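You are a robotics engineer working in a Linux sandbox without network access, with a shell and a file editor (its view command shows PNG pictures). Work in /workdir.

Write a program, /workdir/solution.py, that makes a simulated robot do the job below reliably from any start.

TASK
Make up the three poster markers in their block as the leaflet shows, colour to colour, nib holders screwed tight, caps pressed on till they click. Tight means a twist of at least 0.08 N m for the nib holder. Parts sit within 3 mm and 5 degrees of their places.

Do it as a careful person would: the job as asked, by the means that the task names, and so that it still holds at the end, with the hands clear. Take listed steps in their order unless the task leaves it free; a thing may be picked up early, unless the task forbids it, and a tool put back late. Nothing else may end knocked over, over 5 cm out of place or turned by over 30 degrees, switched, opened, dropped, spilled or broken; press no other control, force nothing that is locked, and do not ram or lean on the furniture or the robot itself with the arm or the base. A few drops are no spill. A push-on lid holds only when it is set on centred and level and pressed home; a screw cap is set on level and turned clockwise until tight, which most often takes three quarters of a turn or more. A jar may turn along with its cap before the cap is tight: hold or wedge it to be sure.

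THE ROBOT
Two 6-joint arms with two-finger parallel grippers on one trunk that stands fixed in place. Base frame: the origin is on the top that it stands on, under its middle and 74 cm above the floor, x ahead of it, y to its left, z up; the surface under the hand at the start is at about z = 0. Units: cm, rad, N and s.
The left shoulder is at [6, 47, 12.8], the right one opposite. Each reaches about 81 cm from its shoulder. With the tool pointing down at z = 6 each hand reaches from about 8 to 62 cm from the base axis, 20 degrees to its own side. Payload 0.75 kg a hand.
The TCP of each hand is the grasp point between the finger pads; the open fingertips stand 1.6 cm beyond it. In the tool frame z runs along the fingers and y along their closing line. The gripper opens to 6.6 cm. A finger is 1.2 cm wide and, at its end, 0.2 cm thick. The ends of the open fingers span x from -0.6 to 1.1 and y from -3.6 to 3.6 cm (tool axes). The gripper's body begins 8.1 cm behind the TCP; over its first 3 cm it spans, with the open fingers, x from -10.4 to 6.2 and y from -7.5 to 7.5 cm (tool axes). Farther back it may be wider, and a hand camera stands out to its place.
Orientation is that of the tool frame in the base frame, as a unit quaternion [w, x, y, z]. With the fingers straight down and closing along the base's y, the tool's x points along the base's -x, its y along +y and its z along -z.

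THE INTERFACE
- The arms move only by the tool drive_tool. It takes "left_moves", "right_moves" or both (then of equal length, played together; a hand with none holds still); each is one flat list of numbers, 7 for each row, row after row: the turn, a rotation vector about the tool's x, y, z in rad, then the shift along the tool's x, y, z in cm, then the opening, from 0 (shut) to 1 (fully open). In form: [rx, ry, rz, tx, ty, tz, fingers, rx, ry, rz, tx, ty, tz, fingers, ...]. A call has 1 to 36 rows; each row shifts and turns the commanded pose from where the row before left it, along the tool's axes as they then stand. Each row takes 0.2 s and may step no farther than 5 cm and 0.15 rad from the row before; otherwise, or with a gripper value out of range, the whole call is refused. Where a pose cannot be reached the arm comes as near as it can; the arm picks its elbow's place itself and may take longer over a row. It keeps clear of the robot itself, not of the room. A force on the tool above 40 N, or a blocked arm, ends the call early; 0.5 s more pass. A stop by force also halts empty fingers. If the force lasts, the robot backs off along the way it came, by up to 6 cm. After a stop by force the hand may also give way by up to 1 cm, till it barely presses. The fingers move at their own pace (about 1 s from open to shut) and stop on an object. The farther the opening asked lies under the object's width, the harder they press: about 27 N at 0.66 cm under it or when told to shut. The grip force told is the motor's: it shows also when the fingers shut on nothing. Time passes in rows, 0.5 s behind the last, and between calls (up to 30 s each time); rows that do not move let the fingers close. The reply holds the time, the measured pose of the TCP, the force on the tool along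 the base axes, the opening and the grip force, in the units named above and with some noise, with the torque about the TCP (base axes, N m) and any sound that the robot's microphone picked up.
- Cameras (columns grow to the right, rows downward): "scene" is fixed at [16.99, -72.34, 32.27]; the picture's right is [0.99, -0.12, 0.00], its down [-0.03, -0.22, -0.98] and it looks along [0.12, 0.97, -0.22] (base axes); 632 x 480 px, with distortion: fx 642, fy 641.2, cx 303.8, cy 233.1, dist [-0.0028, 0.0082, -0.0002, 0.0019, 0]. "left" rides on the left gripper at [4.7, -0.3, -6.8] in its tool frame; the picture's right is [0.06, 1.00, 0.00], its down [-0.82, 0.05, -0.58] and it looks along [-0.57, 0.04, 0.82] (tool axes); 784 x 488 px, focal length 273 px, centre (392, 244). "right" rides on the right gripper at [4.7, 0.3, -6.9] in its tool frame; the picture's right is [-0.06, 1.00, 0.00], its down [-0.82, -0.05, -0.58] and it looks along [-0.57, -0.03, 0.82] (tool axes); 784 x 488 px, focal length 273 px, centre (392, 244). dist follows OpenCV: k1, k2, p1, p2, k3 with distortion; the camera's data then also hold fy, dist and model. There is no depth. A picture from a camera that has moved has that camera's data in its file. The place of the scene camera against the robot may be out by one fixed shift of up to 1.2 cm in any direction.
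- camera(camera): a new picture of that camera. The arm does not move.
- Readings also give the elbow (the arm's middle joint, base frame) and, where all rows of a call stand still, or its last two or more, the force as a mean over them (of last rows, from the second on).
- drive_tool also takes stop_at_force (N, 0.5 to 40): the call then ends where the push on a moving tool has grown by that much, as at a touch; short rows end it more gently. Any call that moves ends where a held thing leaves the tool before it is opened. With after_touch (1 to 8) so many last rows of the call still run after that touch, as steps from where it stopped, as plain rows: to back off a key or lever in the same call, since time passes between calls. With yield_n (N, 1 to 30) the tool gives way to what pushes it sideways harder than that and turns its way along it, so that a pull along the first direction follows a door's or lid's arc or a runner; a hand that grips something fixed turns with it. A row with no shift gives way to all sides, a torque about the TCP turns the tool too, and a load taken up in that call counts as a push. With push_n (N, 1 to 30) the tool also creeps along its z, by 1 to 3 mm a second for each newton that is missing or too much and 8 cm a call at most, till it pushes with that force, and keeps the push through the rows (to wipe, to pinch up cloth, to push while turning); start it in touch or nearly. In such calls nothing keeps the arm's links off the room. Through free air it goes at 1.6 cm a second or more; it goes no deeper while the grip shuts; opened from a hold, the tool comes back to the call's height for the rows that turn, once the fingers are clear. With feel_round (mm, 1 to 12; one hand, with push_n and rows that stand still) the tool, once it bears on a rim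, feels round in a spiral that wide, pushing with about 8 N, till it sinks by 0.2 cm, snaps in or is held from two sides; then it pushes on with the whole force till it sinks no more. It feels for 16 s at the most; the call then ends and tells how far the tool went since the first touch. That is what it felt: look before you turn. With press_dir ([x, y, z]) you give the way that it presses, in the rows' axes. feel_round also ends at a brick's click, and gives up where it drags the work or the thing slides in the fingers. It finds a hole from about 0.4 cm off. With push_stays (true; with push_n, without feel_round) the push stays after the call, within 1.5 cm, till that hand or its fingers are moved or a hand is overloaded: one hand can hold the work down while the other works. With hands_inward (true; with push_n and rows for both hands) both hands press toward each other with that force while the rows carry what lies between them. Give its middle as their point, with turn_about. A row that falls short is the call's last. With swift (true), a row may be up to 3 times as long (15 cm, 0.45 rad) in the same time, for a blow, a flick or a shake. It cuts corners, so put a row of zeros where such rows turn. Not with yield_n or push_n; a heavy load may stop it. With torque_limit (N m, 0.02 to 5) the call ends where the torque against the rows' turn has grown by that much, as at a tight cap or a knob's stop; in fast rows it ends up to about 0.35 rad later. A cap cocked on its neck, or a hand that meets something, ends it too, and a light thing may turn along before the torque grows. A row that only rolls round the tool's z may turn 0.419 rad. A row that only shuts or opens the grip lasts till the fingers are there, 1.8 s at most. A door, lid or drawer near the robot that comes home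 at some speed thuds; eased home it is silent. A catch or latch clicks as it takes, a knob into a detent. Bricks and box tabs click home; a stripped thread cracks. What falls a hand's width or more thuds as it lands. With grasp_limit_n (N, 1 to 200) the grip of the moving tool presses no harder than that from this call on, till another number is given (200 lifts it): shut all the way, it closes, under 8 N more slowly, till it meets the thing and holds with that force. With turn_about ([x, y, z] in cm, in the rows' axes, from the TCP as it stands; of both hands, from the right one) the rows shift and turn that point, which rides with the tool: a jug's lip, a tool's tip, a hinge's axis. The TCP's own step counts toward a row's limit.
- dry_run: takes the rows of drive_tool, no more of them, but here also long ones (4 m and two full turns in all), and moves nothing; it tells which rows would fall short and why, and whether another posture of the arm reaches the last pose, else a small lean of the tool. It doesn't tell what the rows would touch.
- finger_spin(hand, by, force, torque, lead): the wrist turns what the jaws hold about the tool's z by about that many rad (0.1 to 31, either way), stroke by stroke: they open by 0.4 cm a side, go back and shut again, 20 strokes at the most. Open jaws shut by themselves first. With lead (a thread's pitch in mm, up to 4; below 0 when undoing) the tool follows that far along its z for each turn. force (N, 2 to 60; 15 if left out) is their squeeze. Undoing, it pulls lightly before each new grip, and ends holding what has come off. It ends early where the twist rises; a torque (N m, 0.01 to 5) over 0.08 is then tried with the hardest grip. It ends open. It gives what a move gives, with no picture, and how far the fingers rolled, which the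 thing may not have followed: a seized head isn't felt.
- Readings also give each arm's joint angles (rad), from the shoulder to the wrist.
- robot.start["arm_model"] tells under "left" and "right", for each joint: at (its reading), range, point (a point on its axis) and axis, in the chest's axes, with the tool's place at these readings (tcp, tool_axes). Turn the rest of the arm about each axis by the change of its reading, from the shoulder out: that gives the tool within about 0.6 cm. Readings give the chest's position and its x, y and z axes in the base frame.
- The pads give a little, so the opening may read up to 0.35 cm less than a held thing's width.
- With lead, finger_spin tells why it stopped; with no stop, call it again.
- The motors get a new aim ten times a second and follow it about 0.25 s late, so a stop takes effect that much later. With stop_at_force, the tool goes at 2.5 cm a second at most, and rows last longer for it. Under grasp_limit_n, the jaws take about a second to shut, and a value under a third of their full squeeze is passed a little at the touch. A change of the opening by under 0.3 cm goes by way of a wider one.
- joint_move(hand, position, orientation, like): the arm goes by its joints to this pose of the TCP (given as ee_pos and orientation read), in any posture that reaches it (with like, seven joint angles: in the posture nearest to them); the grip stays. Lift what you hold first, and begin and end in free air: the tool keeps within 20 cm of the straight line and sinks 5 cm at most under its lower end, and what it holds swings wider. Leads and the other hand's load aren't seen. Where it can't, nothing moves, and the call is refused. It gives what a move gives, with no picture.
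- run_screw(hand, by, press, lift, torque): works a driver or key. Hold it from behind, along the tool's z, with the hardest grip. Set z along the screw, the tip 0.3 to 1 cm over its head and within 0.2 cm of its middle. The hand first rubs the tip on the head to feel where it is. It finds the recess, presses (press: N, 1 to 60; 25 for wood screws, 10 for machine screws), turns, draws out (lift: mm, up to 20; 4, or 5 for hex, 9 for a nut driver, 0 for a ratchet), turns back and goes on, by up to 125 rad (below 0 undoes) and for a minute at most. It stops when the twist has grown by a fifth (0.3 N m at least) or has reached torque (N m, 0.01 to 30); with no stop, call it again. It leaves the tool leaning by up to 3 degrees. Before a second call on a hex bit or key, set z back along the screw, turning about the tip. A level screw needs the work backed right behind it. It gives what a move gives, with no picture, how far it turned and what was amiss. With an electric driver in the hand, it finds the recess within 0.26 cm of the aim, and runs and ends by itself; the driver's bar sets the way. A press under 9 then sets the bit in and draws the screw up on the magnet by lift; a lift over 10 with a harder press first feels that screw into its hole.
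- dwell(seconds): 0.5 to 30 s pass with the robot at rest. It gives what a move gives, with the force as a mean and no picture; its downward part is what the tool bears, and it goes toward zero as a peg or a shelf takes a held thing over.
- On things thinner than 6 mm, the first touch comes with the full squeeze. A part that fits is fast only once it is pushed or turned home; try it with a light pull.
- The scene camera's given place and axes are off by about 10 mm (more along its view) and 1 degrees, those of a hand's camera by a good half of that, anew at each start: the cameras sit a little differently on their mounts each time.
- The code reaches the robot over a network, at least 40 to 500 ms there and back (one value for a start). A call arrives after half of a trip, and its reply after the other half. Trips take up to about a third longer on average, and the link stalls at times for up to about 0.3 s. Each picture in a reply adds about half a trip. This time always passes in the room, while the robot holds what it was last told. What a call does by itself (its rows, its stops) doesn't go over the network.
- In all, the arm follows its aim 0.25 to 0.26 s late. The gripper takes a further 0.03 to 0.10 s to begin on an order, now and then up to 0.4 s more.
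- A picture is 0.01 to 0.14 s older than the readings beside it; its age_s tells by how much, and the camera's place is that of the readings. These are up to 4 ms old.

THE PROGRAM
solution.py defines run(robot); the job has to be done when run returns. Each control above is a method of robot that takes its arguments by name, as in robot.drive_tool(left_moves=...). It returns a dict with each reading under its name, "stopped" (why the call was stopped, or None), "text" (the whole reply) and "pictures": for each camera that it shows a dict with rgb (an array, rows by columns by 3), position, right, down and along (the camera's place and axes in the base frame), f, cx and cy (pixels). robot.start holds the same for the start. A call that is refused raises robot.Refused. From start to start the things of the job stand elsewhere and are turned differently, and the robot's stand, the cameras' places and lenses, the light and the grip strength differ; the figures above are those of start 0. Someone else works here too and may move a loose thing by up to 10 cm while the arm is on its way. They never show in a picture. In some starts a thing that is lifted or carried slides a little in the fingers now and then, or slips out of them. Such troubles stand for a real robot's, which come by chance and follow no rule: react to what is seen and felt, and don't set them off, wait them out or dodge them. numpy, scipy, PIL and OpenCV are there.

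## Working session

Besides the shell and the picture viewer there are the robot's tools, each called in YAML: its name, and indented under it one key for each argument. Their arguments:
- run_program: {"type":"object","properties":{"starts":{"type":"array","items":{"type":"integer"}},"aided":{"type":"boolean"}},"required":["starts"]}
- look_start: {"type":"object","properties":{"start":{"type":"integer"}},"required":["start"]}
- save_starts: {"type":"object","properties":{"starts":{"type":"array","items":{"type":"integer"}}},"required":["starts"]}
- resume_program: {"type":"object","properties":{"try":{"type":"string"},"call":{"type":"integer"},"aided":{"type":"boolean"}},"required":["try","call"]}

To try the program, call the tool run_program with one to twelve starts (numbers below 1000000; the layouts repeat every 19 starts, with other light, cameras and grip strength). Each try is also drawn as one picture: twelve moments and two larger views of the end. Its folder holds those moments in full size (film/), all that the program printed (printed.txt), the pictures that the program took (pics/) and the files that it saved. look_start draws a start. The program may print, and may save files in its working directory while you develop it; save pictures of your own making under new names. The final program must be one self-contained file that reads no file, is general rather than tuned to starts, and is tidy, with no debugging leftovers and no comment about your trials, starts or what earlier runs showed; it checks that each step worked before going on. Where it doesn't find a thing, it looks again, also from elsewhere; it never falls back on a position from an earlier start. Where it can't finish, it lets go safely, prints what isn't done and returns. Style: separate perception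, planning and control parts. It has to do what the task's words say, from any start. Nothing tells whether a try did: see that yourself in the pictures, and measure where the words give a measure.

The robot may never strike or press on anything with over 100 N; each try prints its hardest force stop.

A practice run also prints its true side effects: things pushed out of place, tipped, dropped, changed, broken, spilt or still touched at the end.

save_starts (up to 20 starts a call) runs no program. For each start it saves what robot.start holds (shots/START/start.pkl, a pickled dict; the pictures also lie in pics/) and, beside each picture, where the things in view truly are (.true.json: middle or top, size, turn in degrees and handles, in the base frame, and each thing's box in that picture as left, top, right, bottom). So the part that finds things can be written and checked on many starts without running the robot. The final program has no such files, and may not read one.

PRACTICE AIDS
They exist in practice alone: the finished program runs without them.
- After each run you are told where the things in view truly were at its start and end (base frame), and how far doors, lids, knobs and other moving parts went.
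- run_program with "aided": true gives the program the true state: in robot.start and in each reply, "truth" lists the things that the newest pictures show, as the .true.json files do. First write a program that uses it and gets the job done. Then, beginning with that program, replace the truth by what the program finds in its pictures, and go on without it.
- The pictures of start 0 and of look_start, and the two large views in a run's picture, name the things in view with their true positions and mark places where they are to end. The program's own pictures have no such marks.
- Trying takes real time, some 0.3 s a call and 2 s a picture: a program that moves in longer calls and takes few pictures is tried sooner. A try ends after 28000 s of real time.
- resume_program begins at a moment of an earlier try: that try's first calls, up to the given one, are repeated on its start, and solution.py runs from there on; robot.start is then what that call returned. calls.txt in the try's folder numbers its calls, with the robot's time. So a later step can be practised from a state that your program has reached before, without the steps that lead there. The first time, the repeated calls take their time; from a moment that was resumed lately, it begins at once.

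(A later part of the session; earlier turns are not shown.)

```bash
cd /workdir && cat src/c_shapes.py src/d_finding.py src/g_arm.py
```

```text
# ======================================================================
# Perception: the shapes of the parts and of the fingers
# ======================================================================

BLOCK_SIZE = np.array([20.0, 8.0, 3.4])
SOCKET_PITCH, SOCKET_WIDTH, SOCKET_FLOOR = 6.2, 2.34, 0.6
TAG_Y, TAG_SIZE = -2.71, (2.81, 1.41)
FULL_OPENING = 6.6


def box_corners(low, high):
    return np.array([[x, y, z] for x in (low[0], high[0]) for y in (low[1], high[1])
                     for z in (low[2], high[2])], float)


def tag_centre(slot):
    return np.array([slot * SOCKET_PITCH, TAG_Y, BLOCK_SIZE[2] + 0.04])


def block_outline(empty=(-1, 0, 1)):
    outline = Outline().rectangle(BLOCK_SIZE[2] * Z, BLOCK_SIZE[:2], "white", 20, 0.6, 0.04)
    for slot in (-1, 0, 1):
        outline.rectangle(tag_centre(slot), TAG_SIZE, "tint", 7)
        if slot in empty:
            outline.rectangle(np.array([slot * SOCKET_PITCH, 0, BLOCK_SIZE[2]]), (SOCKET_WIDTH,) * 2, "dark")
    return outline


def finger_outline(width):
    """The three straight edges that each finger shows to its camera, in the tool frame."""
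    outline = Outline()
    for side in (-1, 1):
        def at(x, y, z):
            return np.array([x, side * (width / 2 + y), z])
        outline.line(at(-0.096, -0.014, 1.6), at(-1.935, 0.509, -3.507), -side * Y, "dark", 24, trim=0.04)
        outline.line(at(-0.096, -0.014, 1.6), at(0.906, -0.014, 1.604), -side * Y, "dark", 6, trim=0.2)
        outline.line(at(0.906, 0.165, 1.604), at(1.573, 1.63, -1.694), X, "dark", 20, trim=0.05)
    return outline


def finger_hulls(width):
    """Convex pieces that together cover the fingers, in the tool frame."""
    tip = [[-0.1, 0, 1.6], [0.9, 0, 1.6], [0.9, 0.2, 1.6], [-0.1, 0.2, 1.6], [1.6, 0.3, -1.7], [1.6, 1.65, -1.7],
           [-1.95, 0.5, -3.5], [-1.95, 2.2, -3.5]]
    bow = [[1.6, 0.3, -1.7], [1.6, 1.65, -1.7], [-1.95, 0.5, -3.5], [-2.3, 0.6, -5.2], [-2.3, 2.6, -5.2],
           [2.0, 0.5, -3.2], [2.0, 2.3, -3.2], [2.7, 0.6, -4.3], [2.7, 2.4, -4.3], [2.7, 0.7, -5.4], [2.7, 2.6, -5.4]]
    return [(np.array(piece) + width / 2 * Y) * [1, side, 1] for piece in (tip, bow) for side in (-1, 1)]


class Turned:
    """A solid of revolution: (radius, height, material of the face that follows) from the bottom up."""

    def __init__(self, profile):
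        self.profile = profile
        self.r, self.z = np.array([p[:2] for p in profile], float).T
        self.height, self.radius = self.z.max(), self.r.max()
        wide = self.z[self.r == self.radius].max()
        self.pieces = [(0, wide, 0, self.radius), (wide, self.height, 0, self.r[self.r < self.radius].max())]

    def hulls(self):
        ring = np.linspace(0, 2 * np.pi, 16, endpoint=False)
        rings = [np.c_[r * np.cos(ring), r * np.sin(ring), np.full(16, z)] for r, z in zip(self.r, self.z)]
        return [np.vstack(pair) for pair in zip(rings, rings[1:])]

    def in_sight(self, points, eye):
        probes = points[:, None] + unit(eye - points)[:, None] * np.geomspace(0.12, 9, 22)[None, :, None]
        limit = np.interp(probes[..., 2], self.z + 1e-6 * np.arange(len(self.z)), self.r, left=-1, right=-1)
        return ~(np.hypot(probes[..., 0], probes[..., 1]) < limit - 0.02).any(1)

    def outline(self, eye, colour, outline=None):
        """Adds the edges that an eye at this place in the solid's frame can see."""
        outline = outline or Outline()
        ring = np.linspace(0, 2 * np.pi, 28, endpoint=False) + heading(eye)
        radial = np.c_[np.cos(ring), np.sin(ring), 0 * ring]
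        slopes = unit(np.c_[np.diff(self.r), np.diff(self.z)])
        materials = [colour if p[2] == "colour" else p[2] for p in self.profile[:-1]]

        def facing(face, points):
            normals = slopes[face, 1] * radial - slopes[face, 0] * Z
            return np.sum(normals * unit(eye - points), 1)

        def add(points, tangents, outward, material, keep):
            keep = keep & self.in_sight(points, eye)
            if material:
                outline.add(points[keep], tangents[keep], outward[keep], material)

        for k in range(1, len(self.r) - 1):
            points, tangents = self.r[k] * radial + self.z[k] * Z, np.cross(Z, radial)
            below, above = facing(k - 1, points), facing(k, points)
            up, down = (s * (slopes[j, 0] * radial + slopes[j, 1] * Z) for s, j in ((1, k - 1), (-1, k)))
            if slopes[k - 1, 0] * slopes[k, 1] - slopes[k - 1, 1] * slopes[k, 0] > 0:
                add(points, tangents, up, materials[k - 1], (below > 0.1) & (above < 0))
                add(points, tangents, down, materials[k], (above > 0.1) & (below < 0))
            if materials[k - 1] != materials[k] and colour in materials[k - 1:k + 1]:
                add(points, tangents, up if materials[k - 1] == colour else down, colour, (below > 0.1) & (above > 0.1))
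        for k, (dr, dz) in enumerate(slopes):
            length = np.hypot(self.r[k + 1] - self.r[k], self.z[k + 1] - self.z[k])
            cosine = (dz * self.r[k] + dr * (eye[2] - self.z[k])) / max(dz * np.hypot(*eye[:2]), 1e-9)
            if length < 0.25 or abs(cosine) > 0.98:
                continue
            count = int(np.clip(length / 0.25, 2, 24))
            share = (np.arange(count)[:, None] + 0.5) / count
            for turn in heading(eye) + np.arccos(cosine) * np.array([-1, 1]):
                out = np.array([np.cos(turn), np.sin(turn), 0])
                along = np.tile(dr * out + dz * Z, (count, 1))
                add(self.r[k] * out + self.z[k] * Z + share * length * along, along,
                    np.tile(dz * out - dr * Z, (count, 1)), materials[k], np.ones(count, bool))
        return outline


class Barrel:
    """A square tube with rounded edges and a threaded neck on top."""

    def __init__(self, half, rounding, shoulder, neck):
        self.half, self.rounding, self.shoulder, self.neck = half, rounding, shoulder, neck
        self.height, self.radius = neck.height, half
        self.pieces = [(0, shoulder, half, 0), (shoulder, neck.height, 0, neck.radius)]

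    def hulls(self):
        return [box_corners((-self.half, -self.half, 0), (self.half, self.half, self.shoulder))] + self.neck.hulls()

    def outline(self, eye, colour, outline=None):
        outline = outline or Outline()
        middle = self.shoulder / 2 * Z
        core = np.array([self.half, self.half, self.shoulder / 2]) - self.rounding
        for k in range(3):
            along, u, v = np.roll(np.eye(3), -k, 0)
            for a, b in ((-1, -1), (-1, 1), (1, -1), (1, 1)):
                point = middle + (a * u + b * v) * core
                normal = unit(np.cross(along, eye - point))
                normal *= np.sign(normal @ (a * u + b * v))
                if a * (normal @ u) >= 0 and b * (normal @ v) >= 0:
                    point = point + self.rounding * normal
                    outline.line(point - along * core, point + along * core, normal, colour,
                                 26 if k == 2 else 7, trim=0.02 if k == 2 else 0.05)
        if eye[2] > self.shoulder:
            self.neck.outline(eye, colour, outline)
        return outline


BARREL = Barrel(1.1, 0.15, 9.3, Turned([(0.9, 9.3, "white"), (0.9, 10.2, "white"), (0, 10.2, None)]))
CARTRIDGE = Turned([(0, 0, "colour"), (0.65, 0, "colour"), (0.65, 10.1, "white"), (0.65, 11.3, "white"), (0.5, 11.5, "white"),
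                    (0, 11.5, None)])
NIB_HOLDER = Turned([(0, 0, "colour"), (1.2, 0, "colour"), (1.2, 3.1, "colour"), (0.8, 3.1, "white"), (0.8, 3.7, "white"),
                     (0.55, 4.2, "white"), (0.38, 4.2, "colour"), (0.38, 4.9, "colour"), (0.2, 5.3, "colour"), (0, 5.3, None)])
CAP = Turned([(0, 0, "colour"), (1.125, 0, "colour"), (1.125, 2.95, "colour"), (1.0, 3.2, "colour"), (0, 3.2, None)])
SHAPES = {"barrel": BARREL, "cartridge": CARTRIDGE, "nib holder": NIB_HOLDER, "cap": CAP}


# ======================================================================
# Perception: finding the fingers, the block and the parts in pictures
# ======================================================================

def level_pose(x, y, yaw=0.0, z=0.0):
    return pose((x, y, z), rot(yaw * Z))


def fit_mount(pictures, given, near=None):
    """The camera's true pose on the tool, from (picture, finger opening) pairs."""
    sights = [(View(picture, np.eye(4)), None) for picture, _ in pictures]
    outlines = [finger_outline(width) for _, width in pictures]

    def attempt(x, reaches):
        return Fit(sights, lambda y: inv(given @ twist(y)), lambda eye, k: outlines[k],
                   [0.5, 0.5, 1.2, 0.012, 0.012, 0.012], reaches, x)

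    best = None if near is None else attempt(untwist(inv(given) @ near), (4, 2))
    for shift in [(0, 0, 0)] + [(a, b, c) for c in (0, -1.2, 1.2) for a in (0, -0.6, 0.6) for b in (0.6, -0.6, 0)]:
        if best is not None and best.share > 0.88:
            break
        fit = attempt(np.r_[shift, 0, 0, 0], (24, 16, 10, 6, 3, 2))
        best = fit if best is None or fit.share > best.share else best
    return inv(best.pose), best.share


def fit_block(view, guess, hidden, empty=(-1, 0, 1), reaches=(9, 6, 4, 2, 2)):
    """The block's pose with all six freedoms, or None if too little of it shows."""
    outline = block_outline(empty)
    fit = Fit([(view, hidden)], lambda x: guess @ twist(x), lambda eye, k: outline,
              [3, 3, 3, 0.15, 0.15, 0.15], reaches)
    upright = angle(fit.pose[:3, 2], Z) < 12 * DEG and abs(fit.pose[2, 3]) < 4.5
    return fit if upright and fit.count > 40 and fit.share > 0.65 else None


def find_tags(view, hidden):
    """Coloured patches of about a tag's size that lie on white."""
    tags = []
    for colour in COLOURS:
        for blob in view.blobs((view.layer(colour) > 0.5) & ~hidden, 14):
            centre = blob.mean(0)
            size = cv2.minAreaRect(np.float32(view.on_level(blob, BLOCK_SIZE[2])[:, :2]))[1]
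            rim = cv2.convexHull(np.int32(blob))[:, 0] - centre
            rim = centre + rim + 3.5 * unit(rim)
            if 1.5 < max(size) < 4.4 and 0.6 < min(size) < 2.4 and view.lookup(view.layer("white"), rim).mean() > 0.45:
                tags.append((colour, centre))
    return tags


def find_block(view, hidden, empty=(-1, 0, 1), cover=None):
    """Searches the whole picture for the block; cover(pose) gives the pixels that its markers hide."""
    tags, eye, best = find_tags(view, hidden), view.camera[:3, 3], None
    for i, (colour_a, a) in enumerate(tags):
        for colour_b, b in tags[:i]:
            pa, pb = view.on_level(a, BLOCK_SIZE[2]), view.on_level(b, BLOCK_SIZE[2])
            for slot_a, slot_b in ((-1, 0), (0, 1), (0, -1), (1, 0), (-1, 1), (1, -1)):
                scale = SOCKET_PITCH * abs(slot_b - slot_a) / max(norm(pb - pa), 1e-6)
                if colour_a == colour_b or not 0.78 < scale < 1.28:
                    continue
                rotation = rot(Z * heading((pb - pa) * (slot_b - slot_a)))
                guess = pose(eye + scale * (pa - eye) - rotation @ tag_centre(slot_a), rotation)
                fit = fit_block(view, guess, hidden | cover(guess) if cover else hidden, empty)
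                if fit and (best is None or fit.count > best.count):
                    best = fit
                if best and best.share > 0.85 and best.count > 120:
                    return best
    return best


def read_tags(view, block, hidden):
    """The colour of each tag that shows, by slot."""
    seen = {}
    for slot in (-1, 0, 1):
        uv = view.project(apply(block, tag_centre(slot) + np.outer(np.linspace(-0.9, 0.9, 7), X)))
        uv = uv[view.inside(uv) & ~view.lookup(hidden, uv)]
        for colour in COLOURS:
            if len(uv) >= 4 and view.lookup(view.layer(colour), uv).mean() > 0.7:
                seen[slot] = colour
    return seen


# ======================================================================
# Control: one arm
# ======================================================================

JOINT_PLAY = np.array([0.17, 1.0, 0.42, 0.18, 0.3, 0.22]) * DEG
ROW_SHIFT, ROW_TURN, MAX_ROWS = 4.9, 0.147, 36


def read_pose(reply, side):
    w, x, y, z = reply[side + "_orientation"]
    return pose(reply[side + "_ee_pos"], Rotation.from_quat([x, y, z, w]).as_matrix())


def camera_pose(picture):
    u, _, v = np.linalg.svd(np.stack([picture["right"], picture["down"], picture["along"]], 1))
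    return pose(picture["position"], u @ v)


class Arm:
    """Drives one arm in true coordinates.

    The joints read off by fixed offsets and lag their aim by some play. The offsets come from
    the calibration; the play, and the aim that the robot holds, are learnt from every move.
    """

    def __init__(self, robot, side):
        start = robot.start
        self.robot, self.side = robot, side
        self.chain = Chain(start["arm_model"][side], np.array(start["chest position"]))
        self.offsets, self.play = np.zeros(6), JOINT_PLAY.copy()
        self.read(start)
        self.aim = self.reading.copy()
        self.opening = float(np.clip(self.width / FULL_OPENING, 0, 1))
        self.given_mount = inv(read_pose(start, side)) @ camera_pose(start["pictures"][side])
        self.mount = self.given_mount

    def read(self, reply):
        """Merges the joint readings with the finer reading of the tool's pose."""
        q = np.array(reply[self.side + "_joint angles"])[self.chain.used]
        tool, jac = self.chain.jacobian(q)
        read = read_pose(reply, self.side)
        weights = 1 / np.array([0.02, 0.02, 0.02, 0.0008, 0.0008, 0.0008])
        jac = weights[:, None] * jac
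        error = weights * np.r_[read[:3, 3] - tool[:3, 3], rotvec(read @ inv(tool))]
        self.reading = q + np.linalg.solve(jac.T @ jac + np.eye(6) / 0.0006 ** 2, jac.T @ error)
        self.width = reply[self.side + "_gripper_width"]
        self.force = np.array(reply[self.side + "_wrist_force"])
        self.reply = reply

    @property
    def q(self):
        return self.reading + self.offsets

    @property
    def tool(self):
        return self.chain.forward(self.q)

    def send(self, aims, **options):
        """Plays a list of joint aims, a row each, split up where a row would be too long."""
        rows, steps, last = [], [self.aim], self.chain.forward(self.aim)
        for aim in aims:
            step, first = untwist(inv(last) @ self.chain.forward(aim)), steps[-1]
            count = int(1.05 * max(norm(step[:3]) / ROW_SHIFT, norm(step[3:]) / ROW_TURN)) + 1
            for k in range(1, count + 1):
                steps.append(first + (aim - first) * k / count)
                here = self.chain.forward(steps[-1])
                step, last = untwist(inv(last) @ here), here
                rows.append([float(v) for v in (*step[3:], *step[:3], self.opening)])
        for k in range(0, len(rows), MAX_ROWS):
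            chunk = [v for row in rows[k:k + MAX_ROWS] for v in row]
            self.read(self.robot.drive_tool(**{self.side + "_moves": chunk}, **options))
            self.aim = steps[min(k + MAX_ROWS, len(rows))]
            if self.reply["stopped"]:
                self.aim = self.reading.copy()
                return False
        return True

    def follow(self, path, rest=True, learn=True, **options):
        """Takes the joints along a path of true angles, leading each by its play."""
        path = [q - self.offsets for q in path]
        aims, before, way = [], self.reading, np.zeros(6)
        run = np.zeros(6)
        for q in path:
            step = q - before
            now = np.where(np.abs(step) > 0.01 * DEG, np.sign(step), way)
            run = np.where(now == way, run, 0) + np.abs(step)
            aims.append(q + now * self.play)
            before, way = q, now
        done = self.send(aims + ([aims[-1], aims[-1], path[-1]] if rest else []), **options)
        if done and learn:
            short = path[-1] - self.reading
            moved = run > 0.25 * DEG
            self.aim = self.aim - np.where(moved, 0.5, 0.3) * np.clip(short, -2 * DEG, 2 * DEG)
            self.play = np.clip(self.play + 0.15 * moved * way * short, 0.4 * JOINT_PLAY, 1.8 * JOINT_PLAY)
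        return done

    def line(self, goal, step=3.0, turn=0.1, start=None):
        """Joint angles along the straight way to a pose, or None if the arm cannot follow it."""
        q = self.q if start is None else start
        here, path = self.chain.forward(q), []
        gap = untwist(inv(here) @ goal)
        count = int(max(norm(gap[:3]) / step, norm(gap[3:]) / turn)) + 1
        for k in range(1, count + 1):
            q = self.chain.inverse(between(here, goal, k / count), q)
            if q is None or self.chain.margin(q - self.offsets) < 0.02:
                return None
            path.append(q)
        return path

    def grip(self, width, rows=1, **options):
        self.opening = float(np.clip(width / FULL_OPENING, 0, 1))
        return self.send([self.aim] * rows, **options)

    def picture(self):
        return self.robot.camera(camera=self.side)["pictures"][self.side]


def calibrate(arms, sightings, block):
    """Joint offsets of both arms and the block's pose, from the block as their cameras saw it.

    A sighting is (arm, joint reading, block in the camera's frame, its covariance).
    """
    spread = np.r_[np.tile(np.array([1.5, 0.4, 0.5, 2.5, 2.0, 4.0]) * DEG, 2), 30, 30, 1]
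    slack = np.diag([0.08, 0.08, 0.06, 0.003, 0.003, 0.002]) ** 2
    whiten = [np.linalg.inv(np.linalg.cholesky(4 * covariance + slack)) for *_, covariance in sightings]

    def residuals(x):
        place, out = block @ level_pose(*x[12:]), [x / spread]
        for (arm, reading, local, _), w, t in zip(sightings, whiten, trust):
            k = 6 * arms.index(arm)
            out.append(t * w @ untwist(inv(place) @ arm.chain.forward(reading + x[k:k + 6]) @ arm.mount @ local))
        return np.concatenate(out)

    x, trust = np.r_[arms[0].offsets, arms[1].offsets, 0, 0, 0], np.ones(len(sightings))
    for _ in range(2):
        x, _ = gauss_newton(residuals, x, 3)
        misfit = np.linalg.norm(residuals(x)[15:].reshape(-1, 6), axis=1) / trust
        trust = 1 / np.sqrt(1 + (misfit / 5) ** 2)
    arms[0].offsets, arms[1].offsets = x[:6], x[6:12]
    return block @ level_pose(*x[12:]), misfit
```

```bash
cd /workdir && cat src/f_planning.py
```

```text
# ======================================================================
# Planning: free room, grips, routes and the way of a part to its place
# ======================================================================

HANGING = np.diag([-1.0, 1.0, -1.0])
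APPROACH = 4.5
TILTS = (0, 12, 24, 35, 45, 52, 60, 90, 120, 128, 135, 145)


def tool_pose(position, azimuth=0.0, tilt=0.0):
    """Fingers down, then swung by tilt so that they point along the azimuth."""
    return pose(position, rot(azimuth * Z) @ rot(-tilt * Y) @ HANGING)


def backed(tool, distance):
    return tool @ pose(-distance * Z)


def shell(low, high, spacing=1.7):
    """Points on the faces of a box."""
    axes = [np.linspace(a, b, int(np.ceil((b - a) / spacing)) + 1) for a, b in zip(low, high)]
    points = np.stack(np.meshgrid(*axes), -1).reshape(-1, 3)
    return points[((points == low) | (points == high)).any(1)]


def balls(points, radius):
    points = np.atleast_2d(points)
    return np.c_[points, np.full(len(points), radius)]


HAND_BOXES = (((-2.2, -7.5, -10.5), (2.2, 7.5, -7.6)), ((-3.6, -2.5, -14.0), (3.0, 2.5, -9.0)),
              ((2.0, -1.1, -9.7), (6.2, 1.1, -7.7)), ((-10.4, -2.4, -14.0), (-5.5, 2.4, -9.6)),
              ((-11.5, -2.4, -12.8), (-10.4, 2.4, -11.4)))
HAND_BODY = np.vstack([balls(shell(*box), 0.7) for box in HAND_BOXES] + [balls(np.outer([-15, -17.5, -20], Z), 4.3)])
FINGER_SECTIONS = ((1.6, -0.4, 1.0, 0.2), (0.8, -0.6, 1.1, 0.55), (-0.4, -0.9, 1.3, 1.1), (-1.7, -1.3, 1.6, 1.65),
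                   (-3.0, -1.8, 2.0, 2.2), (-4.2, -2.2, 2.6, 2.5), (-5.5, -2.6, 2.9, 2.6), (-6.7, -2.3, 2.5, 2.6))
FINGER = np.array([[x, y, z] for z, low, high, thick in FINGER_SECTIONS
                   for x in np.linspace(low, high, 3 if z > -2 else 5) for y in (0.1 * (1.6 - z), thick)])


def hand_balls(opening):
    finger = FINGER + opening / 2 * Y
    return np.vstack([HAND_BODY, balls(finger, 0.3), balls(finger * [1, -1, 1], 0.3)])


def part_balls(shape, frame):
    """Balls that fill a part, in the frame that the part's pose is given in."""
    heights = np.linspace(shape.radius, shape.height - shape.radius, 7)
    return balls(apply(frame, np.outer(heights, Z)), shape.radius + 0.2)


def solid(frame, half, rounding=0.0):
    """A box about the frame's origin, its edges along z rounded outward."""
    return inv(frame), np.asarray(half, float), rounding


def part_solids(shape, frame):
    return [solid(frame @ pose((low + high) / 2 * Z), (half, half, (high - low) / 2), rounding)
            for low, high, half, rounding in shape.pieces]


def rod(a, b, radius):
    return solid(pose((a + b) / 2, rot(align(Z, b - a))), (0, 0, norm(b - a) / 2), radius)


def arm_solids(chain, q):
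    tool, joints, _ = chain.frames(q)
    boxes = HAND_BOXES + (((-2.6, -6, -7.6), (2.9, 6, 1.6)), ((-4, -4, -23), (4, 4, -14)))
    return ([solid(tool @ pose(np.add(a, b) / 2), np.subtract(b, a) / 2 + 1.5) for a, b in boxes]
            + [rod(joints[1], joints[2], 7.5), rod(joints[2], joints[4], 6)])


def robot_solids(chains):
    mast = [rod(0 * Z, 5 * Z, 5.0), rod(0 * Z, 12 * Z, 3.6), rod(10 * Z, np.array([-12.0, 0, 55]), 3.5)]
    feet = [chain.shoulder * [1, 1, 0] for chain in chains]
    return mast + [rod(foot, foot + height * Z, radius) for foot in feet for height, radius in ((1.5, 10.5), (17, 7.0))]


class Room:
    """The table and all that stands on it."""

    def __init__(self, solids):
        self.solids = solids
        frames = np.array([s[0] for s in solids])
        self.turns, self.shifts = frames[:, :3, :3].transpose(0, 2, 1), frames[:, None, :3, 3]
        self.halves = np.array([s[1] for s in solids])[:, None]
        self.roundings = np.array([s[2] for s in solids])[:, None]

    def plus(self, solids):
        return Room(self.solids + solids)

    def distances(self, points, which=slice(None)):
        d = np.abs(points @ self.turns[which] + self.shifts[which]) - self.halves[which]
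        out = np.maximum(d, 0)
        flat = np.hypot(out[..., 0], out[..., 1]) + np.minimum(np.maximum(d[..., 0], d[..., 1]), 0) - self.roundings[which]
        return np.hypot(np.maximum(flat, 0), out[..., 2]) + np.minimum(np.maximum(flat, d[..., 2]), 0)

    def clearance(self, frame, local, table=True):
        """How far balls, given in a frame, stay from everything; more than 4 cm counts as 4."""
        points, radii = apply(frame, local[:, :3]), local[:, 3]
        middle = points.mean(0, keepdims=True)
        near = self.distances(middle)[:, 0] < (np.linalg.norm(points - middle, axis=1) + radii).max() + 4
        least = min((self.distances(points, near) - radii).min(), 4.0) if near.any() else 4.0
        return float(min(least, (points[:, 2] - radii).min()) if table else least)

    def arm_clearance(self, chain, q, hand, table=True):
        tool, joints, _ = chain.frames(q)
        forearm = balls(joints[2] + np.outer(np.linspace(0.3, 1, 6), joints[4] - joints[2]), 4.0)
        return min(self.clearance(tool, hand, table), self.clearance(np.eye(4), forearm))


def posture(chain, tool):
    """Joint angles for a pose, clear of the joints' ends and of a straight wrist, or None."""
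    for q in chain.postures(tool):
        if q[4] > 0.25 and q[2] > 0.2 and chain.margin(q) > 0.07:
            return q
    return None


def strain(q):
    """How awkward a posture is."""
    return 2.5 * max(0.6 - q[2], 0) + 4 * max(0.6 - q[4], 0) + 0.15 * abs(q[3]) + 0.05 * abs(q[5]) + 0.3 * max(q[2] - 2.2, 0)


def crowding(clearance):
    return 3.0 * max(1 - clearance / 1.3, 0) ** 2


def home_posture(chain):
    side = np.sign(chain.shoulder[1])
    return posture(chain, tool_pose(chain.shoulder * [1, 1, 0] + [22, -6 * side, 29], -0.25 * side, 15 * DEG))


def joint_steps(chain, a, b, spacing):
    ends = [chain.frames(q)[0] for q in (a, (a + b) / 2, b)]
    length = sum(norm(v[:3, 3] - u[:3, 3]) + 14 * norm(rotvec(inv(u) @ v)) for u, v in zip(ends, ends[1:]))
    count = int(max(length, 10 * np.abs(b - a).max()) / spacing) + 1
    return [a + (b - a) * k / count for k in range(1, count + 1)], length


def route(chain, start, goal, room, hand):
    """Joint waypoints from one posture to another that keep clear of everything, or None."""
    def raised(q, lift):
        tool = chain.forward(q)
        inward = unit((chain.shoulder - tool[:3, 3]) * [1, 1, 0])
        for pull in (0, 0.5, 1.0) if lift else ():
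            found = posture(chain, shifted(tool, lift * (Z + pull * inward)))
            if found is not None and np.abs(found - q).max() < 1.6:
                return [found]
        return []

    ends = [(chain.forward(q)[:3, 3], room.arm_clearance(chain, q, hand)) for q in (start, goal)]
    known = {}

    def free(a, b):
        key = (a.tobytes(), b.tobytes())
        if key not in known:
            steps = joint_steps(chain, a, b, 1.6)[0]
            known[key] = all(room.arm_clearance(chain, q, hand) > min(2.0, *(
                gap - 0.15 + 0.12 * norm(chain.forward(q)[:3, 3] - at) for at, gap in ends)) for q in steps[::3] + steps)
        return known[key]

    home = home_posture(chain)
    lifts = (0, 4, 9, 16)
    outs, ins = [raised(start, lift) for lift in lifts], [raised(goal, lift) for lift in lifts]
    middles = [[]] + [[q] for q in raised((start + goal) / 2, 8) + raised((start + goal) / 2, 16)] + [[home]]
    middles += [[np.r_[home[:3], start[3:]], np.r_[home[:3], goal[3:]]]]
    middles += [[np.r_[start[0], home[1:3], start[3:]], np.r_[goal[0], home[1:3], goal[3:]]]]
    ways = [[start, *a, *m, *b, goal] for a in outs for m in middles for b in ins]
    ways.sort(key=lambda way: sum(np.abs((b - a) * [3, 3, 2, 1, 1, 0.6]).sum() + 0.1 for a, b in zip(way, way[1:])))
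    return next((way[1:] for way in ways if all(free(a, b) for a, b in zip(way, way[1:]))), None)


class Grip:
    """A way to hold a part: how high on it, how far tilted off its axis, and with which side up."""

    def __init__(self, arm, kind, height, tilt, flipped):
        self.arm, self.kind, self.height, self.tilt, self.flipped = arm, kind, height, tilt, flipped
        pad = np.array([0.3 * min(tilt / 20, 1), 0, 0.9 + 0.2 * np.sin(tilt * DEG)])
        self.tool = tool_pose(height * Z, 0, tilt * DEG) @ pose(rotation=rot(np.pi * flipped * Z)) @ pose(-pad)
        self.width = 2 * SHAPES[kind].radius


def grips_for(arms, kind):
    return [Grip(arm, kind, height, tilt, flipped) for arm in arms for height in RULES[kind].heights for tilt in TILTS
            for flipped in (False, True) if tilt or not flipped]


class Stance:
    """One grip on a part that is at one pose."""

    def __init__(self, grip, part, opening, cost):
        self.grip, self.part, self.opening, self.cost = grip, part, opening, cost
        self.tool = part @ grip.tool


class Rest:
    """A place of a part, as all the poses that look alike, and how high it lifts to get clear of it."""

    def __init__(self, kind, frame, room, rise=2.5, final=False):
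        self.kind, self.frame, self.room, self.rise, self.final = kind, frame, room, rise, final
        count = 4 if kind == "barrel" else 24
        if abs(frame[2, 2]) > 0.5:
            self.poses = [frame @ pose(rotation=rot(2 * np.pi * k / count * Z)) for k in range(count)]
        else:
            down = heading(frame[:3, :3].T @ -Z)
            self.poses = [frame @ pose(rotation=rot((down + lean) * Z)) for lean in ((0,) if count == 4 else (0, -0.3, 0.3))]
        self.with_part = room.plus(part_solids(SHAPES[kind], frame))
        self.known = {}

    def stance(self, grip):
        if grip not in self.known:
            self.known[grip] = self.seek(grip)
        return self.known[grip]

    def seek(self, grip):
        chain, rule = grip.arm.chain, RULES[self.kind]
        extra = rule.placing(grip) if self.final else 0.3 * grip.flipped
        lowest = hand_balls(grip.width)
        if extra is None or (apply(self.poses[0] @ grip.tool, lowest[:, :3])[:, 2] - lowest[:, 3]).min() < -0.15:
            return None
        options = []
        for k, part in enumerate(self.poses):
            tool = part @ grip.tool
            if tool[2, 2] > -0.45 or norm(apply(tool, -20 * Z) - chain.shoulder) > 61:
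                continue
            path = [posture(chain, t) for t in (tool, backed(tool, APPROACH), shifted(tool, self.rise * Z))]
            if all(q is not None for q in path) and np.ptp(path, axis=0).max() < 1.3:
                askew = 1.0 if k and len(self.poses) == 3 else 0.0
                options.append((extra + askew + max(strain(q) for q in path), part, path))
        best = None
        for cost, part, path in sorted(options, key=lambda option: option[0]):
            if best and cost >= best.cost:
                break
            for gap, penalty in ((0.5, 0),) if self.final else ((1.1, 0), (0.6, 0.8)):
                hand = hand_balls(grip.width + 2 * gap)
                clear = self.room.arm_clearance(chain, path[0], hand, table=False)
                if clear > 0:
                    halfway = backed(part @ grip.tool, APPROACH / 2)
                    clear = min(clear, self.room.clearance(halfway, hand, table=False),
                                self.room.arm_clearance(chain, path[1], hand), self.room.arm_clearance(chain, path[2], hand))
                if clear > 0 and self.with_part.clearance(part @ grip.tool, HAND_BODY, table=False) > 0:
                    total = cost + penalty + crowding(clear) + 0.4 * crowding(self.room.clearance(part @ grip.tool, HAND_BODY))
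                    if best is None or total < best.cost:
                        best = Stance(grip, part, grip.width + 2 * gap, total)
                if clear > 1.3:
                    break
        return best


def lying_pose(shape, middle, yaw):
    axis = np.array([np.cos(yaw), np.sin(yaw), 0])
    return pose(np.r_[middle[:2], shape.radius] - shape.height / 2 * axis, np.c_[-Z, np.cross(axis, -Z), axis])


def free_spots(room, chains, count=3):
    """Roomy places on the table, first of all where both arms reach."""
    grid = np.stack(np.meshgrid(np.arange(10, 44, 1.5), np.arange(-27, 30, 1.5), [1.0]), -1).reshape(-1, 3)
    space = room.distances(grid).min(0)
    reach = np.max([np.linalg.norm((grid - chain.shoulder)[:, :2], axis=1) for chain in chains], 0)
    score = np.where(space > 3, np.minimum(space, 8) - 0.4 * np.maximum(reach - 54, 0), -np.inf)
    spots = []
    while len(spots) < count and score.max() > -np.inf:
        spots.append(grid[score.argmax()] * [1, 1, 0])
        score[np.linalg.norm(grid - spots[-1], axis=1) < 8] = -np.inf
    return spots


def stopovers(kind, room, chains):
    """Where and how a part may be put down on its way, to be gripped anew, each with a cost."""
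    shape, rests = SHAPES[kind], []
    for spot in free_spots(room, chains):
        frames = [(level_pose(*spot[:2], yaw), 3.0) for yaw in RULES[kind].standing_yaws]
        frames += [(lying_pose(shape, spot, k * np.pi / 6), RULES[kind].laying_cost) for k in range(12)]
        for frame, cost in frames:
            clear = room.clearance(np.eye(4), part_balls(shape, frame), table=False)
            if clear > 1.0:
                rests.append((Rest(kind, frame, room), cost + 0.2 * (4 - clear)))
    return rests


def plan_moves(start, goal, grips, between_rests, refused=()):
    """The cheapest list of (stance to pick, stance to put down) from one rest to another, or None."""
    def move(a, b):
        pairs = [(a.stance(g), b.stance(g)) for g in grips
                 if not (a is start and (g.arm.side, g.tilt, g.flipped) in refused) and a.stance(g) and b.stance(g)]
        return min(((p.cost + q.cost, [(p, q)]) for p, q in pairs), key=lambda m: m[0], default=(np.inf, None))

    def move_back(a, b):
        pairs = [(a.stance(g), b.stance(g)) for g in grips if b.stance(g) and a.stance(g)]
        return min(((p.cost + q.cost, [(p, q)]) for p, q in pairs), key=lambda m: m[0], default=(np.inf, None))

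    best = move(start, goal)
    if best[0] > 4:
        rests = between_rests()
        firsts = [(rest, cost + total, moves) for rest, cost in rests if cost < best[0]
                  for total, moves in [move(start, rest)] if moves]
        for rest, cost, moves in sorted(firsts, key=lambda first: first[1]):
            if cost < best[0]:
                total, last = move_back(rest, goal)
                best = (cost + total, moves + last) if cost + total < best[0] else best
        if best[1] is None:
            lasts = [(rest, cost + total, moves) for rest, cost in rests for total, moves in [move_back(rest, goal)] if moves]
            for a, cost_a, first in sorted(firsts, key=lambda m: m[1])[:8]:
                for b, cost_b, last in sorted(lasts, key=lambda m: m[1])[:8]:
                    total, middle = move(a, b)
                    if cost_a + total + cost_b < best[0]:
                        best = (cost_a + total + cost_b, first + middle + last)
    return best


class Rule:
    """What sets one kind of part apart when it is put in its place."""

    def __init__(self, foot, mouth, heights, placing, standing_yaws=(0,), laying_cost=5.0):
        self.foot, self.mouth, self.heights, self.placing = foot, mouth, heights, placing
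        self.standing_yaws, self.laying_cost = standing_yaws, laying_cost


def tilt_cost(best, per_degree, most):
    return lambda grip: None if grip.tilt > most else abs(grip.tilt - best) * per_degree + 3.0 * grip.flipped


RULES = {"barrel": Rule(0.8, 3.4, (4.8,), tilt_cost(24, 0.03, 60), (0, np.pi / 6, np.pi / 3), 3.2),
         "cartridge": Rule(1.2, 11.0, (10.7,), tilt_cost(24, 0.04, 60), ()),
         "nib holder": Rule(10.1, 12.7, (1.8,), tilt_cost(0, 0.25, 35)),
         "cap": Rule(13.2, 15.4, (1.9,), tilt_cost(0, 0.12, 35))}
```

```bash
cd /workdir && cat exp/common.py exp/e7.py exp/e8.py exp/e9.py exp/rec.py dev.py
```

```text
import pickle
np.set_printoptions(precision=2, suppress=True, linewidth=200)
LOG=[]; TXT=open('log.txt','w')
def say(*a): print(*a,file=TXT,flush=True)
DOWN=np.diag([-1.,1,-1])
def tool_pose(p,yaw=0,tilt=0):
    return pose(p,rot(Z*yaw*DEG)@rot(-Y*tilt*DEG)@DOWN)
def go(arm,T,n=1,step=3.0,tol=.1):
    for k in range(n):
        path=arm.line(T,step); assert path is not None,('unreachable',T)
        a0=arm.aim.copy();r0=arm.reading.copy();pl=arm.play.copy()
        arm.follow(path)
        e=arm.tool[:3,3]-T[:3,3]
        LOG.append(dict(kind='move',side=arm.side,path=np.array(path)-arm.offsets,a0=a0,r0=r0,r1=arm.reading.copy(),play=pl))
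        say(arm.side,'go',k,T[:3,3],'err',e,rotvec(arm.tool@inv(T))/DEG,'play',arm.play/DEG,'F',arm.force,arm.reply['stopped'] or '')
        if norm(e)<tol: break
def look(arm,tag=''):
    r=arm.robot.camera(camera=arm.side); p=r['pictures'][arm.side]; v=View(p,arm.tool@arm.mount); v.truth=r.get('truth'); v.hidden=v.cover(finger_hulls(arm.width),arm.tool); v.picture=p
    LOG.append(dict(kind='pic',tag=tag,cam=arm.side,camera=v.camera,tool=arm.tool,mount=arm.mount,width=arm.width,reading=arm.reading.copy(),offsets=arm.offsets.copy(),tools={a.side:a.tool for a in ARMS}))
    return v
def things(robot,name): return [t for t in robot.start['truth'] if t['name']==name]
def dump(robot,**kw): pickle.dump(dict(log=LOG,offsets={a.side:a.offsets for a in ARMS},start={k:v for k,v in robot.start.items() if k!='pictures'},**kw),open('log.pkl','wb'))
ARMS=[]
def setup(robot):
    L,R=Arm(robot,'left'),Arm(robot,'right'); ARMS[:]=[L,R]
    b=things(robot,'marker block')[0]; B=level_pose(*b['centre'][:2],b['yaw']*DEG); S=[]
    go(R,tool_pose([25,-40,28]))
    for a,sg in((L,1),(R,-1)):
        pics=[(robot.start['pictures'][a.side],robot.start[a.side+'_gripper_width'])]
        a.mount,sh=fit_mount(pics,a.given_mount)
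        u=unit((B[:3,3]-a.chain.shoulder)*[1,1,0]); h=heading(u)/DEG
        for d,z,yaw,w in ((4,24,0,6.6),(6,20,35,3.0),(7,18,-35,6.6)):
            a.opening=w/6.6
            for tilt in (0,10,20,30,40):
                T=tool_pose(B[:3,3]-u*(d+z*np.tan(tilt*DEG)*.8)+Z*z,h,tilt); T=turned(T,Z*yaw*DEG,B[:3,3]) if tilt else turned(T,Z*yaw*DEG,T[:3,3])
                if a.line(T) is not None: break
            else: continue
            go(a,T)
            v=look(a,'cal'); pics.append((v.picture,a.width)); f=find_block(v,v.hidden)
            if f: S.append((a,a.reading.copy(),inv(v.camera)@f.pose,np.linalg.inv(f.info)))
            say('block',f and (f.share,f.count,f.sigma))
        a.mount,sh=fit_mount(pics,a.given_mount,a.mount); say('mount',sh,untwist(inv(a.given_mount)@a.mount))
        go(a,tool_pose([25,40*sg,28]))
    B2,mis=calibrate([L,R],S,B); say('block',B2[:3,3],heading(B2[:3,0])/DEG,'true',b['centre'],b['yaw'],'mis',mis,L.offsets/DEG,R.offsets/DEG)
    return L,R,B2
def lying(c,yaw):
    a=rot(Z*(yaw+90)*DEG)@X; return pose(np.array(c)-5.1*a,np.c_[np.cross(Z,a),Z,a])
def grasp(h,az,tilt):
    "tool in the part's frame"
    return tool_pose([0,0,h],az,tilt)
def back(T,d): return T@pose((0,0,-d))
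def draw(v,items,name,s=2):
    im=cv2.resize(np.clip(v.image[:,:,::-1]*1.6,0,255).astype(np.uint8),None,fx=s,fy=s,interpolation=cv2.INTER_CUBIC)
    for o,T in items:
        if o.parts:
            for p in v.project(apply(T,np.vstack([p[0] for p in o.parts]))):
                q=(p+.5)*s-.5
                if np.abs(q).max()<1e4: cv2.circle(im,(int(round(q[0])),int(round(q[1]))),1,(0,255,255),-1)
    cv2.imwrite(name+'.jpg',im)
def eye_in(T,v): return apply(inv(T),v.camera[:3,3])
def fit_on_table(v,sh,T,c,name=None):
    p=T[:3,3]+T[:3,2]*sh.height/2*(abs(T[2,2])<.5)
    f=Fit([(v,v.hidden)],lambda x:shifted(turned(T,x[3:],p),x[:3]),lambda eye,k:sh.outline(eye,c),[.6,.6,.1,.01,.01,.1],(14,10,6,4,2))
    say('fit',c,f.x[:3],f.x[3:]/DEG,'share',round(f.share,2),int(f.count),'sig',f.sigma[:3])
    if name: draw(v,[(sh.outline(eye_in(f.pose,v),c),f.pose)],name)
    return f.pose
def fit_held(v,arm,sh,H,c):
    T=arm.tool
    f=Fit([(v,v.hidden)],lambda x:T@twist(x)@H,lambda eye,k:sh.outline(eye,c),[.3,.05,.3,.04,.1,.04],(14,10,6,4,2))
    say('held',c,f.x[:3],f.x[3:]/DEG,'share',round(f.share,2),int(f.count),'sig',f.sigma[:3],f.sigma[3:]/DEG)
    return inv(T)@f.pose
def raw(arm,rows=1,**kw):
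    r=arm.robot.drive_tool(**{arm.side+'_moves':[0,0,0,0,0,0,arm.opening]*rows},**kw); arm.read(r); return r
def brief(r): return ' | '.join(l for l in r['text'].split('\n') if not l.startswith(('left_','right_','chest','truth','time_s','left joints','right joints')))[:500]

TRUE={'barrel':'marker barrel','cartridge':'ink cartridge','nib holder':'nib holder','cap':'marker cap'}
def true_pose(v,kind,c,near):
    best=None
    for t in v.truth:
        if t['name']!=TRUE[kind]: continue
        uv=v.project(np.array([t['centre']]))[0]
        if not v.inside(uv,4): continue
        x0,y0=uv.astype(int)-3
        sc={k:v.layer(k)[y0:y0+7,x0:x0+7].mean() for k in COLOURS}
        if max(sc,key=sc.get)==c and (best is None or sc[c]>best[0]): best=sc[c],t
    if kind=='cartridge' or best is None: best=0,min((t for t in v.truth if t['name']==TRUE[kind]),key=lambda t:norm(t['centre'][:2]-near[:2,3]))
    t=best[1]; say('true',t)
    return lying(t['centre'],t['yaw']) if t['tilt']>45 else pose((*t['centre'][:2],t['foot_top_z'][0]))
def jgo(a,T,branch=None):
    P=a.chain.postures(T); assert P,('no posture',T)
    q=a.chain.inverse(T,min(P,key=lambda p:np.abs(p-a.q).sum()) if branch is None else P[branch])
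    a.follow([a.q+(q-a.q)*k/10 for k in range(1,11)]); say('jgo',T[:3,3],q,a.q-q,a.reply['stopped'] or '')
def rel(a,S,H,tag='rel'):
    e=untwist(inv(S)@a.tool@H); say(tag,e[:3],e[3:]/DEG,'F',a.force,'w',a.width); return e
def pick(a,kind,c,near,G,opening,up=14,lift=None,**kw):
    sh=SHAPES[kind]; a.opening=opening/6.6
    jgo(a,shifted(near@G,Z*(up+4)))
    P=true_pose(look(a,'find'),kind,c,near); P=P if kind=='barrel' else pose(P[:3,3],near); T=P@G
    go(a,shifted(back(T,4.5),Z*8)); go(a,back(T,4.5))
    v=look(a,'pre'); P2=fit_on_table(v,sh,P,c,'pre_%s_%s'%(kind[:3],c)); P=P2 if kind=='barrel' else pose(P2[:3,3],P); T=P@G
    go(a,back(T,2)); go(a,T,2,tol=.15)
    H=inv(a.tool)@P
    a.grip(0,1,**kw); say('grip',a.width,a.reply[a.side+'_grasp_force'],a.force); assert a.width>.8
    go(a,shifted(T,Z*up),step=2)
    v=look(a,'held'); H=fit_held(v,a,sh,H,c); draw(v,[(sh.outline(eye_in(a.tool@H,v),c),a.tool@H)],'held_%s_%s'%(kind[:3],c))
    return H
def down(a): return [float(x) for x in a.tool[:3,:3].T@-Z]
def restore(robot,run,n):
    D=pickle.load(open('/workdir/runs/%s/log.pkl'%run,'rb'))
    class Fake: start=pickle.load(open('/workdir/shots/%d/start.pkl'%n,'rb'))
    Fake.start.update(D['start'])
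    A=[]
    for s in ('left','right'):
        a=Arm(Fake,s); a.robot=robot; e=[e for e in D['log'] if e['kind']=='pic' and e['cam']==s][-1]
        a.mount=e['mount']; a.offsets=D.get('offsets',{}).get(s,e['offsets']); a.read(robot.start); a.aim=a.reading.copy(); a.opening=min(a.width/6.6,1); A.append(a)
    ARMS[:]=A
    return A
def fit_top(v,shape,T,c,hid,name=None,pivot=0.):
    f=Fit([(v,hid)],lambda x:T@pose((0,0,pivot))@twist(x)@pose((0,0,-pivot)),lambda eye,k:shape.outline(eye,c),[.4,.4,.2,.025,.025,.04],(12,8,5,3,2))
    say('top',c,f.x[:3],f.x[3:]/DEG,'share',round(f.share,2),int(f.count),'sig',f.sigma[:3],f.sigma[3:]/DEG)
    return f.pose
def run(robot):
  try:
    L,R,B=setup(robot)
    a=L; done=[]
    for (c,slot,ctr,yaw) in (('green',1,(32.5,28.4,1.1),-102),('blue',0,(25.8,22.0,1.1),-84),('red',-1,(20,33.6,1.1),-115)):
        G=grasp(4.8,-90,55)@pose((-.3,0,-1.0))
        H=pick(a,'barrel',c,lying(ctr,yaw),G,4.5)
        S=B@pose((slot*6.2,0,3.4),rot(Z*90*DEG))
        jgo(a,shifted(S,Z*10)@inv(H))
        for k,T in enumerate((shifted(back(S@inv(H),5),Z*1),shifted(S,Z*1.2)@inv(H))):
            go(a,T)
            v=look(a,'aim'); H=fit_held(v,a,BARREL,H,c)
            hid=v.hidden|v.cover(BARREL.hulls(),a.tool@H)
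            for s in range(slot+1,2): hid|=v.cover(BARREL.hulls(),B@pose((s*6.2,0,.6)))
            f=fit_block(v,B,hid,range(-1,slot+1)); say('block',f and (untwist(inv(B)@f.pose),f.share,f.count,f.sigma))
            if f and f.sigma[:2].max()<.1: S=f.pose@pose((slot*6.2,0,3.4),rot(Z*90*DEG))
            draw(v,[(BARREL.outline(eye_in(a.tool@H,v),c),a.tool@H),(block_outline(),f.pose if f else B)],'aim%d_'%k+c)
        go(a,shifted(S,Z*.4)@inv(H),3,tol=.1); rel(a,S,H)
        r=raw(a,4,push_n=6,feel_round=4,press_dir=down(a)); say(brief(r)); rel(a,S,H,'after')
        a.aim=a.reading.copy()
        v=look(a,'in'); H=fit_held(v,a,BARREL,H,c); e=rel(a,S,H,'after')
        a.grip(3.6,1); say(brief(a.reply)); rel(a,S,H,'open')
        go(a,shifted(back(a.tool,5),Z)); look(a,'done'); go(a,shifted(a.tool,Z*12))
        if e[2]>-2: break
    jgo(a,tool_pose([22,28,24]))
    go(a,tool_pose([22,8,20],-90)); look(a,'top')
    go(a,tool_pose([22,12,14],-90,30)); look(a,'top')
    jgo(a,tool_pose([22,38,24]))
  finally: dump(robot)
def run(robot):
  try:
    L,R=restore(robot,'011_start26',7); a=R; c='green'
    B=level_pose(23.0,8.4,-83*DEG); M=B@pose((6.2,0,.8))
    G=grasp(10.9,60,0)@pose((-.3,0,-1.0))
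    H=pick(a,'cartridge',c,pose((32.7,-10.2,.6)),G,3.0,up=12)
    S=pose(apply(M,10.2*Z),rot(Z*10*DEG))
    for k,T in enumerate((shifted(S,Z*1.5+X*2.5)@inv(H),shifted(S,Z*1.)@inv(H))):
        go(a,T)
        v=look(a,'aim'); H=fit_held(v,a,CARTRIDGE,H,c)
        M=fit_top(v,BARREL,M,c,v.hidden|v.cover(CARTRIDGE.hulls(),a.tool@H),pivot=10.2); S=pose(apply(M,10.2*Z),S)
        draw(v,[(CARTRIDGE.outline(eye_in(a.tool@H,v),c),a.tool@H),(BARREL.outline(eye_in(M,v),c),M)],'aim%d_'%k+c)
    go(a,shifted(S,Z*.4)@inv(H),3,tol=.1); rel(a,S,H); look(a,'last')
    r=raw(a,4,push_n=3,feel_round=4,press_dir=down(a)); say(brief(r)); e=rel(a,S,H,'after')
    a.aim=a.reading.copy(); look(a,'in')
    if e[2]<-1:
        for z in (-8,-9.6):
            if e[2]>z: go(a,shifted(S,Z*z)@inv(H),step=1); rel(a,S,H)
        look(a,'in')
        a.grip(2.5,1); say(brief(a.reply)); rel(a,S,H,'open')
        go(a,shifted(a.tool,Z*6)); look(a,'done')
        go(a,tool_pose(S[:3,3]+[0,-3,3],90,50)); look(a,'side'); go(a,shifted(a.tool,Z*8))
  finally: dump(robot)
SURVEY=((24,42,28,-90,0),(20,38,28,-90,25),(33,18,26,-90,0),(17,16,28,-90,25),(27,12,27,0,30))
def run(robot):
  robot=Recorder(robot); say=robot.say; shots=[]
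  try:
    arms=[Arm(robot,'left'),Arm(robot,'right')]; chains=[a.chain for a in arms]
    base=Room(robot_solids(chains)+[solid(pose((25,0,6)),(25,38,7))])
    def travel(a,q):
        o=arms[1-arms.index(a)]
        way=route(a.chain,a.q,q,base.plus(arm_solids(o.chain,o.q)),hand_balls(6.6)); path=[a.q]
        for w in way: path+=joint_steps(a.chain,path[-1],w,5.0)[0]
        a.follow(path[1:]); say(a.side,len(way),len(path),a.tool[:3,3]-a.chain.forward(q)[:3,3],a.reply['stopped'])
    def shoot(a):
        p=a.picture(); shots.append(dict(side=a.side,reading=a.reading.copy(),width=a.width,call=len(robot.log))); return p
    travel(arms[1],home_posture(chains[1])); B=None
    for a,sg in zip(arms,(1,-1)):
        pics=[(robot.start['pictures'][a.side],robot.start[a.side+'_gripper_width'])]
        for x,y,z,az,t in SURVEY:
            travel(a,posture(a.chain,tool_pose((x,y*sg,z),az*sg*DEG,t*DEG))); shoot(a)
        b=[t for t in robot.start['truth'] if t['name']=='marker block'][0]; c=np.r_[b['centre'][:2],3.4]
        h=heading(c-a.chain.shoulder)
        for az,t0,w in ((35,25,3.0),(-35,0,6.6)):
            a.opening=w/6.6
            for t in range(t0,60,10):
                T=tool_pose(c,h+az*DEG,t*DEG)@pose((1.0 if w<5 else 2.0,0,-16/np.cos(t*DEG)**.7))
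                if posture(a.chain,T) is not None and base.arm_clearance(a.chain,posture(a.chain,T),hand_balls(6.6))>1:
                    travel(a,posture(a.chain,T)); shoot(a); break
        a.opening=1; travel(a,home_posture(a.chain))
  finally: robot.dump(shots=shots)

import pickle, time
np.set_printoptions(precision=2, suppress=True, linewidth=200)
class Recorder:
    "dev only: logs every reply so that a run can be replayed offline"
    def __init__(self,robot):
        self.robot=robot; self.start=robot.start; self.Refused=robot.Refused; self.log=[]; self.txt=open('log.txt','w')
    def say(self,*a): print('[%d]'%len(self.log),*a,file=self.txt,flush=True)
    def __getattr__(self,name):
        def call(**kw):
            r=getattr(self.robot,name)(**kw)
            s=dict(r); s['pictures']={k:{a:b for a,b in p.items() if a!='rgb'} for k,p in r.get('pictures',{}).items()}
            self.log.append((name,kw,s)); return r
        return call
    def dump(self,**kw): pickle.dump(dict(start=self.start,log=self.log,**kw),open('rec.pkl','wb'))
import glob,sys,json,pickle
_src=''.join(open(f).read() for f in sorted(glob.glob('/workdir/src/[a-z]_*.py')))
exec(compile(_src,'all.py','exec'))
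np.set_printoptions(precision=3, suppress=True, linewidth=200)
def loadpic(p):
    p=p[:-4] if p.endswith('.png') else p
    d=json.load(open(p+'.json')); d={k:(np.array(v) if isinstance(v,list) else v) for k,v in d.items()}
    d['rgb']=cv2.imread(p+'.png')[:,:,::-1].copy(); return d
def campose(d):
    R=np.stack([d['right'],d['down'],d['along']],1); u,_,v=np.linalg.svd(R); return pose(d['position'],u@v)
def qpose(rep,side):
    q=rep[side+'_orientation']; return pose(rep[side+'_ee_pos'],Rotation.from_quat([q[1],q[2],q[3],q[0]]).as_matrix())
def loadrun(run):
    L=pickle.load(open(run+'/log.pkl','rb')); fs=[f for f in sorted(glob.glob(run+'/pics/*.png')) if '/000_' not in f]
    pics=[e for e in L['log'] if e['kind']=='pic']
    for e,f in zip(pics,fs): e['file']=f
    return L['start'],pics,L['log']
from tools import zoom
def viewof(e,run=None):
    v=View(loadpic(e['file']),e['camera']); v.hidden=v.cover(finger_hulls(e['width']),e['tool']); return v
def overlay(view,items,box=None,s=4,gain=1.5,pad=25):
    """items: list of (outline, pose)"""
    pts=[view.project(apply(T,np.vstack([p[0] for p in o.parts]))) for o,T in items if o.parts]
    allp=np.vstack(pts)
    if box is None:
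        lo=np.maximum(allp.min(0)-pad,0).astype(int); hi=np.minimum(allp.max(0)+pad,[view.width,view.height]).astype(int); box=(*lo,*hi)
    x0,y0,x1,y1=box
    im=np.clip(view.image[:,:,::-1]*gain,0,255).astype(np.uint8)
    z=zoom(im,x0,y0,x1,y1,s)
    for p in allp:
        q=(p-[x0,y0]+.5)*s-.5
        if np.abs(q).max()<1e4: cv2.circle(z,(int(round(q[0])),int(round(q[1]))),1,(0,255,255),-1)
    return z
def sheet(ims,out,cols=3):
    H=max(i.shape[0] for i in ims);W=max(i.shape[1] for i in ims)
    ims=[cv2.copyMakeBorder(i,0,H-i.shape[0],0,W-i.shape[1],0) for i in ims]
    while len(ims)%cols: ims.append(np.zeros_like(ims[0]))
    cv2.imwrite(out,np.vstack([np.hstack(ims[i:i+cols]) for i in range(0,len(ims),cols)]))
def eye_in(T,view): return apply(inv(T),view.camera[:3,3])
def truth_of(n):
    out=[]
    for f in glob.glob('/workdir/shots/%d/pics/*.true.json'%n):
        for t in json.load(open(f))['things']:
            if 'centre' in t and not any(o['name']==t['name'] and o['centre']==t['centre'] for o in out): out.append(t)
    return out
```

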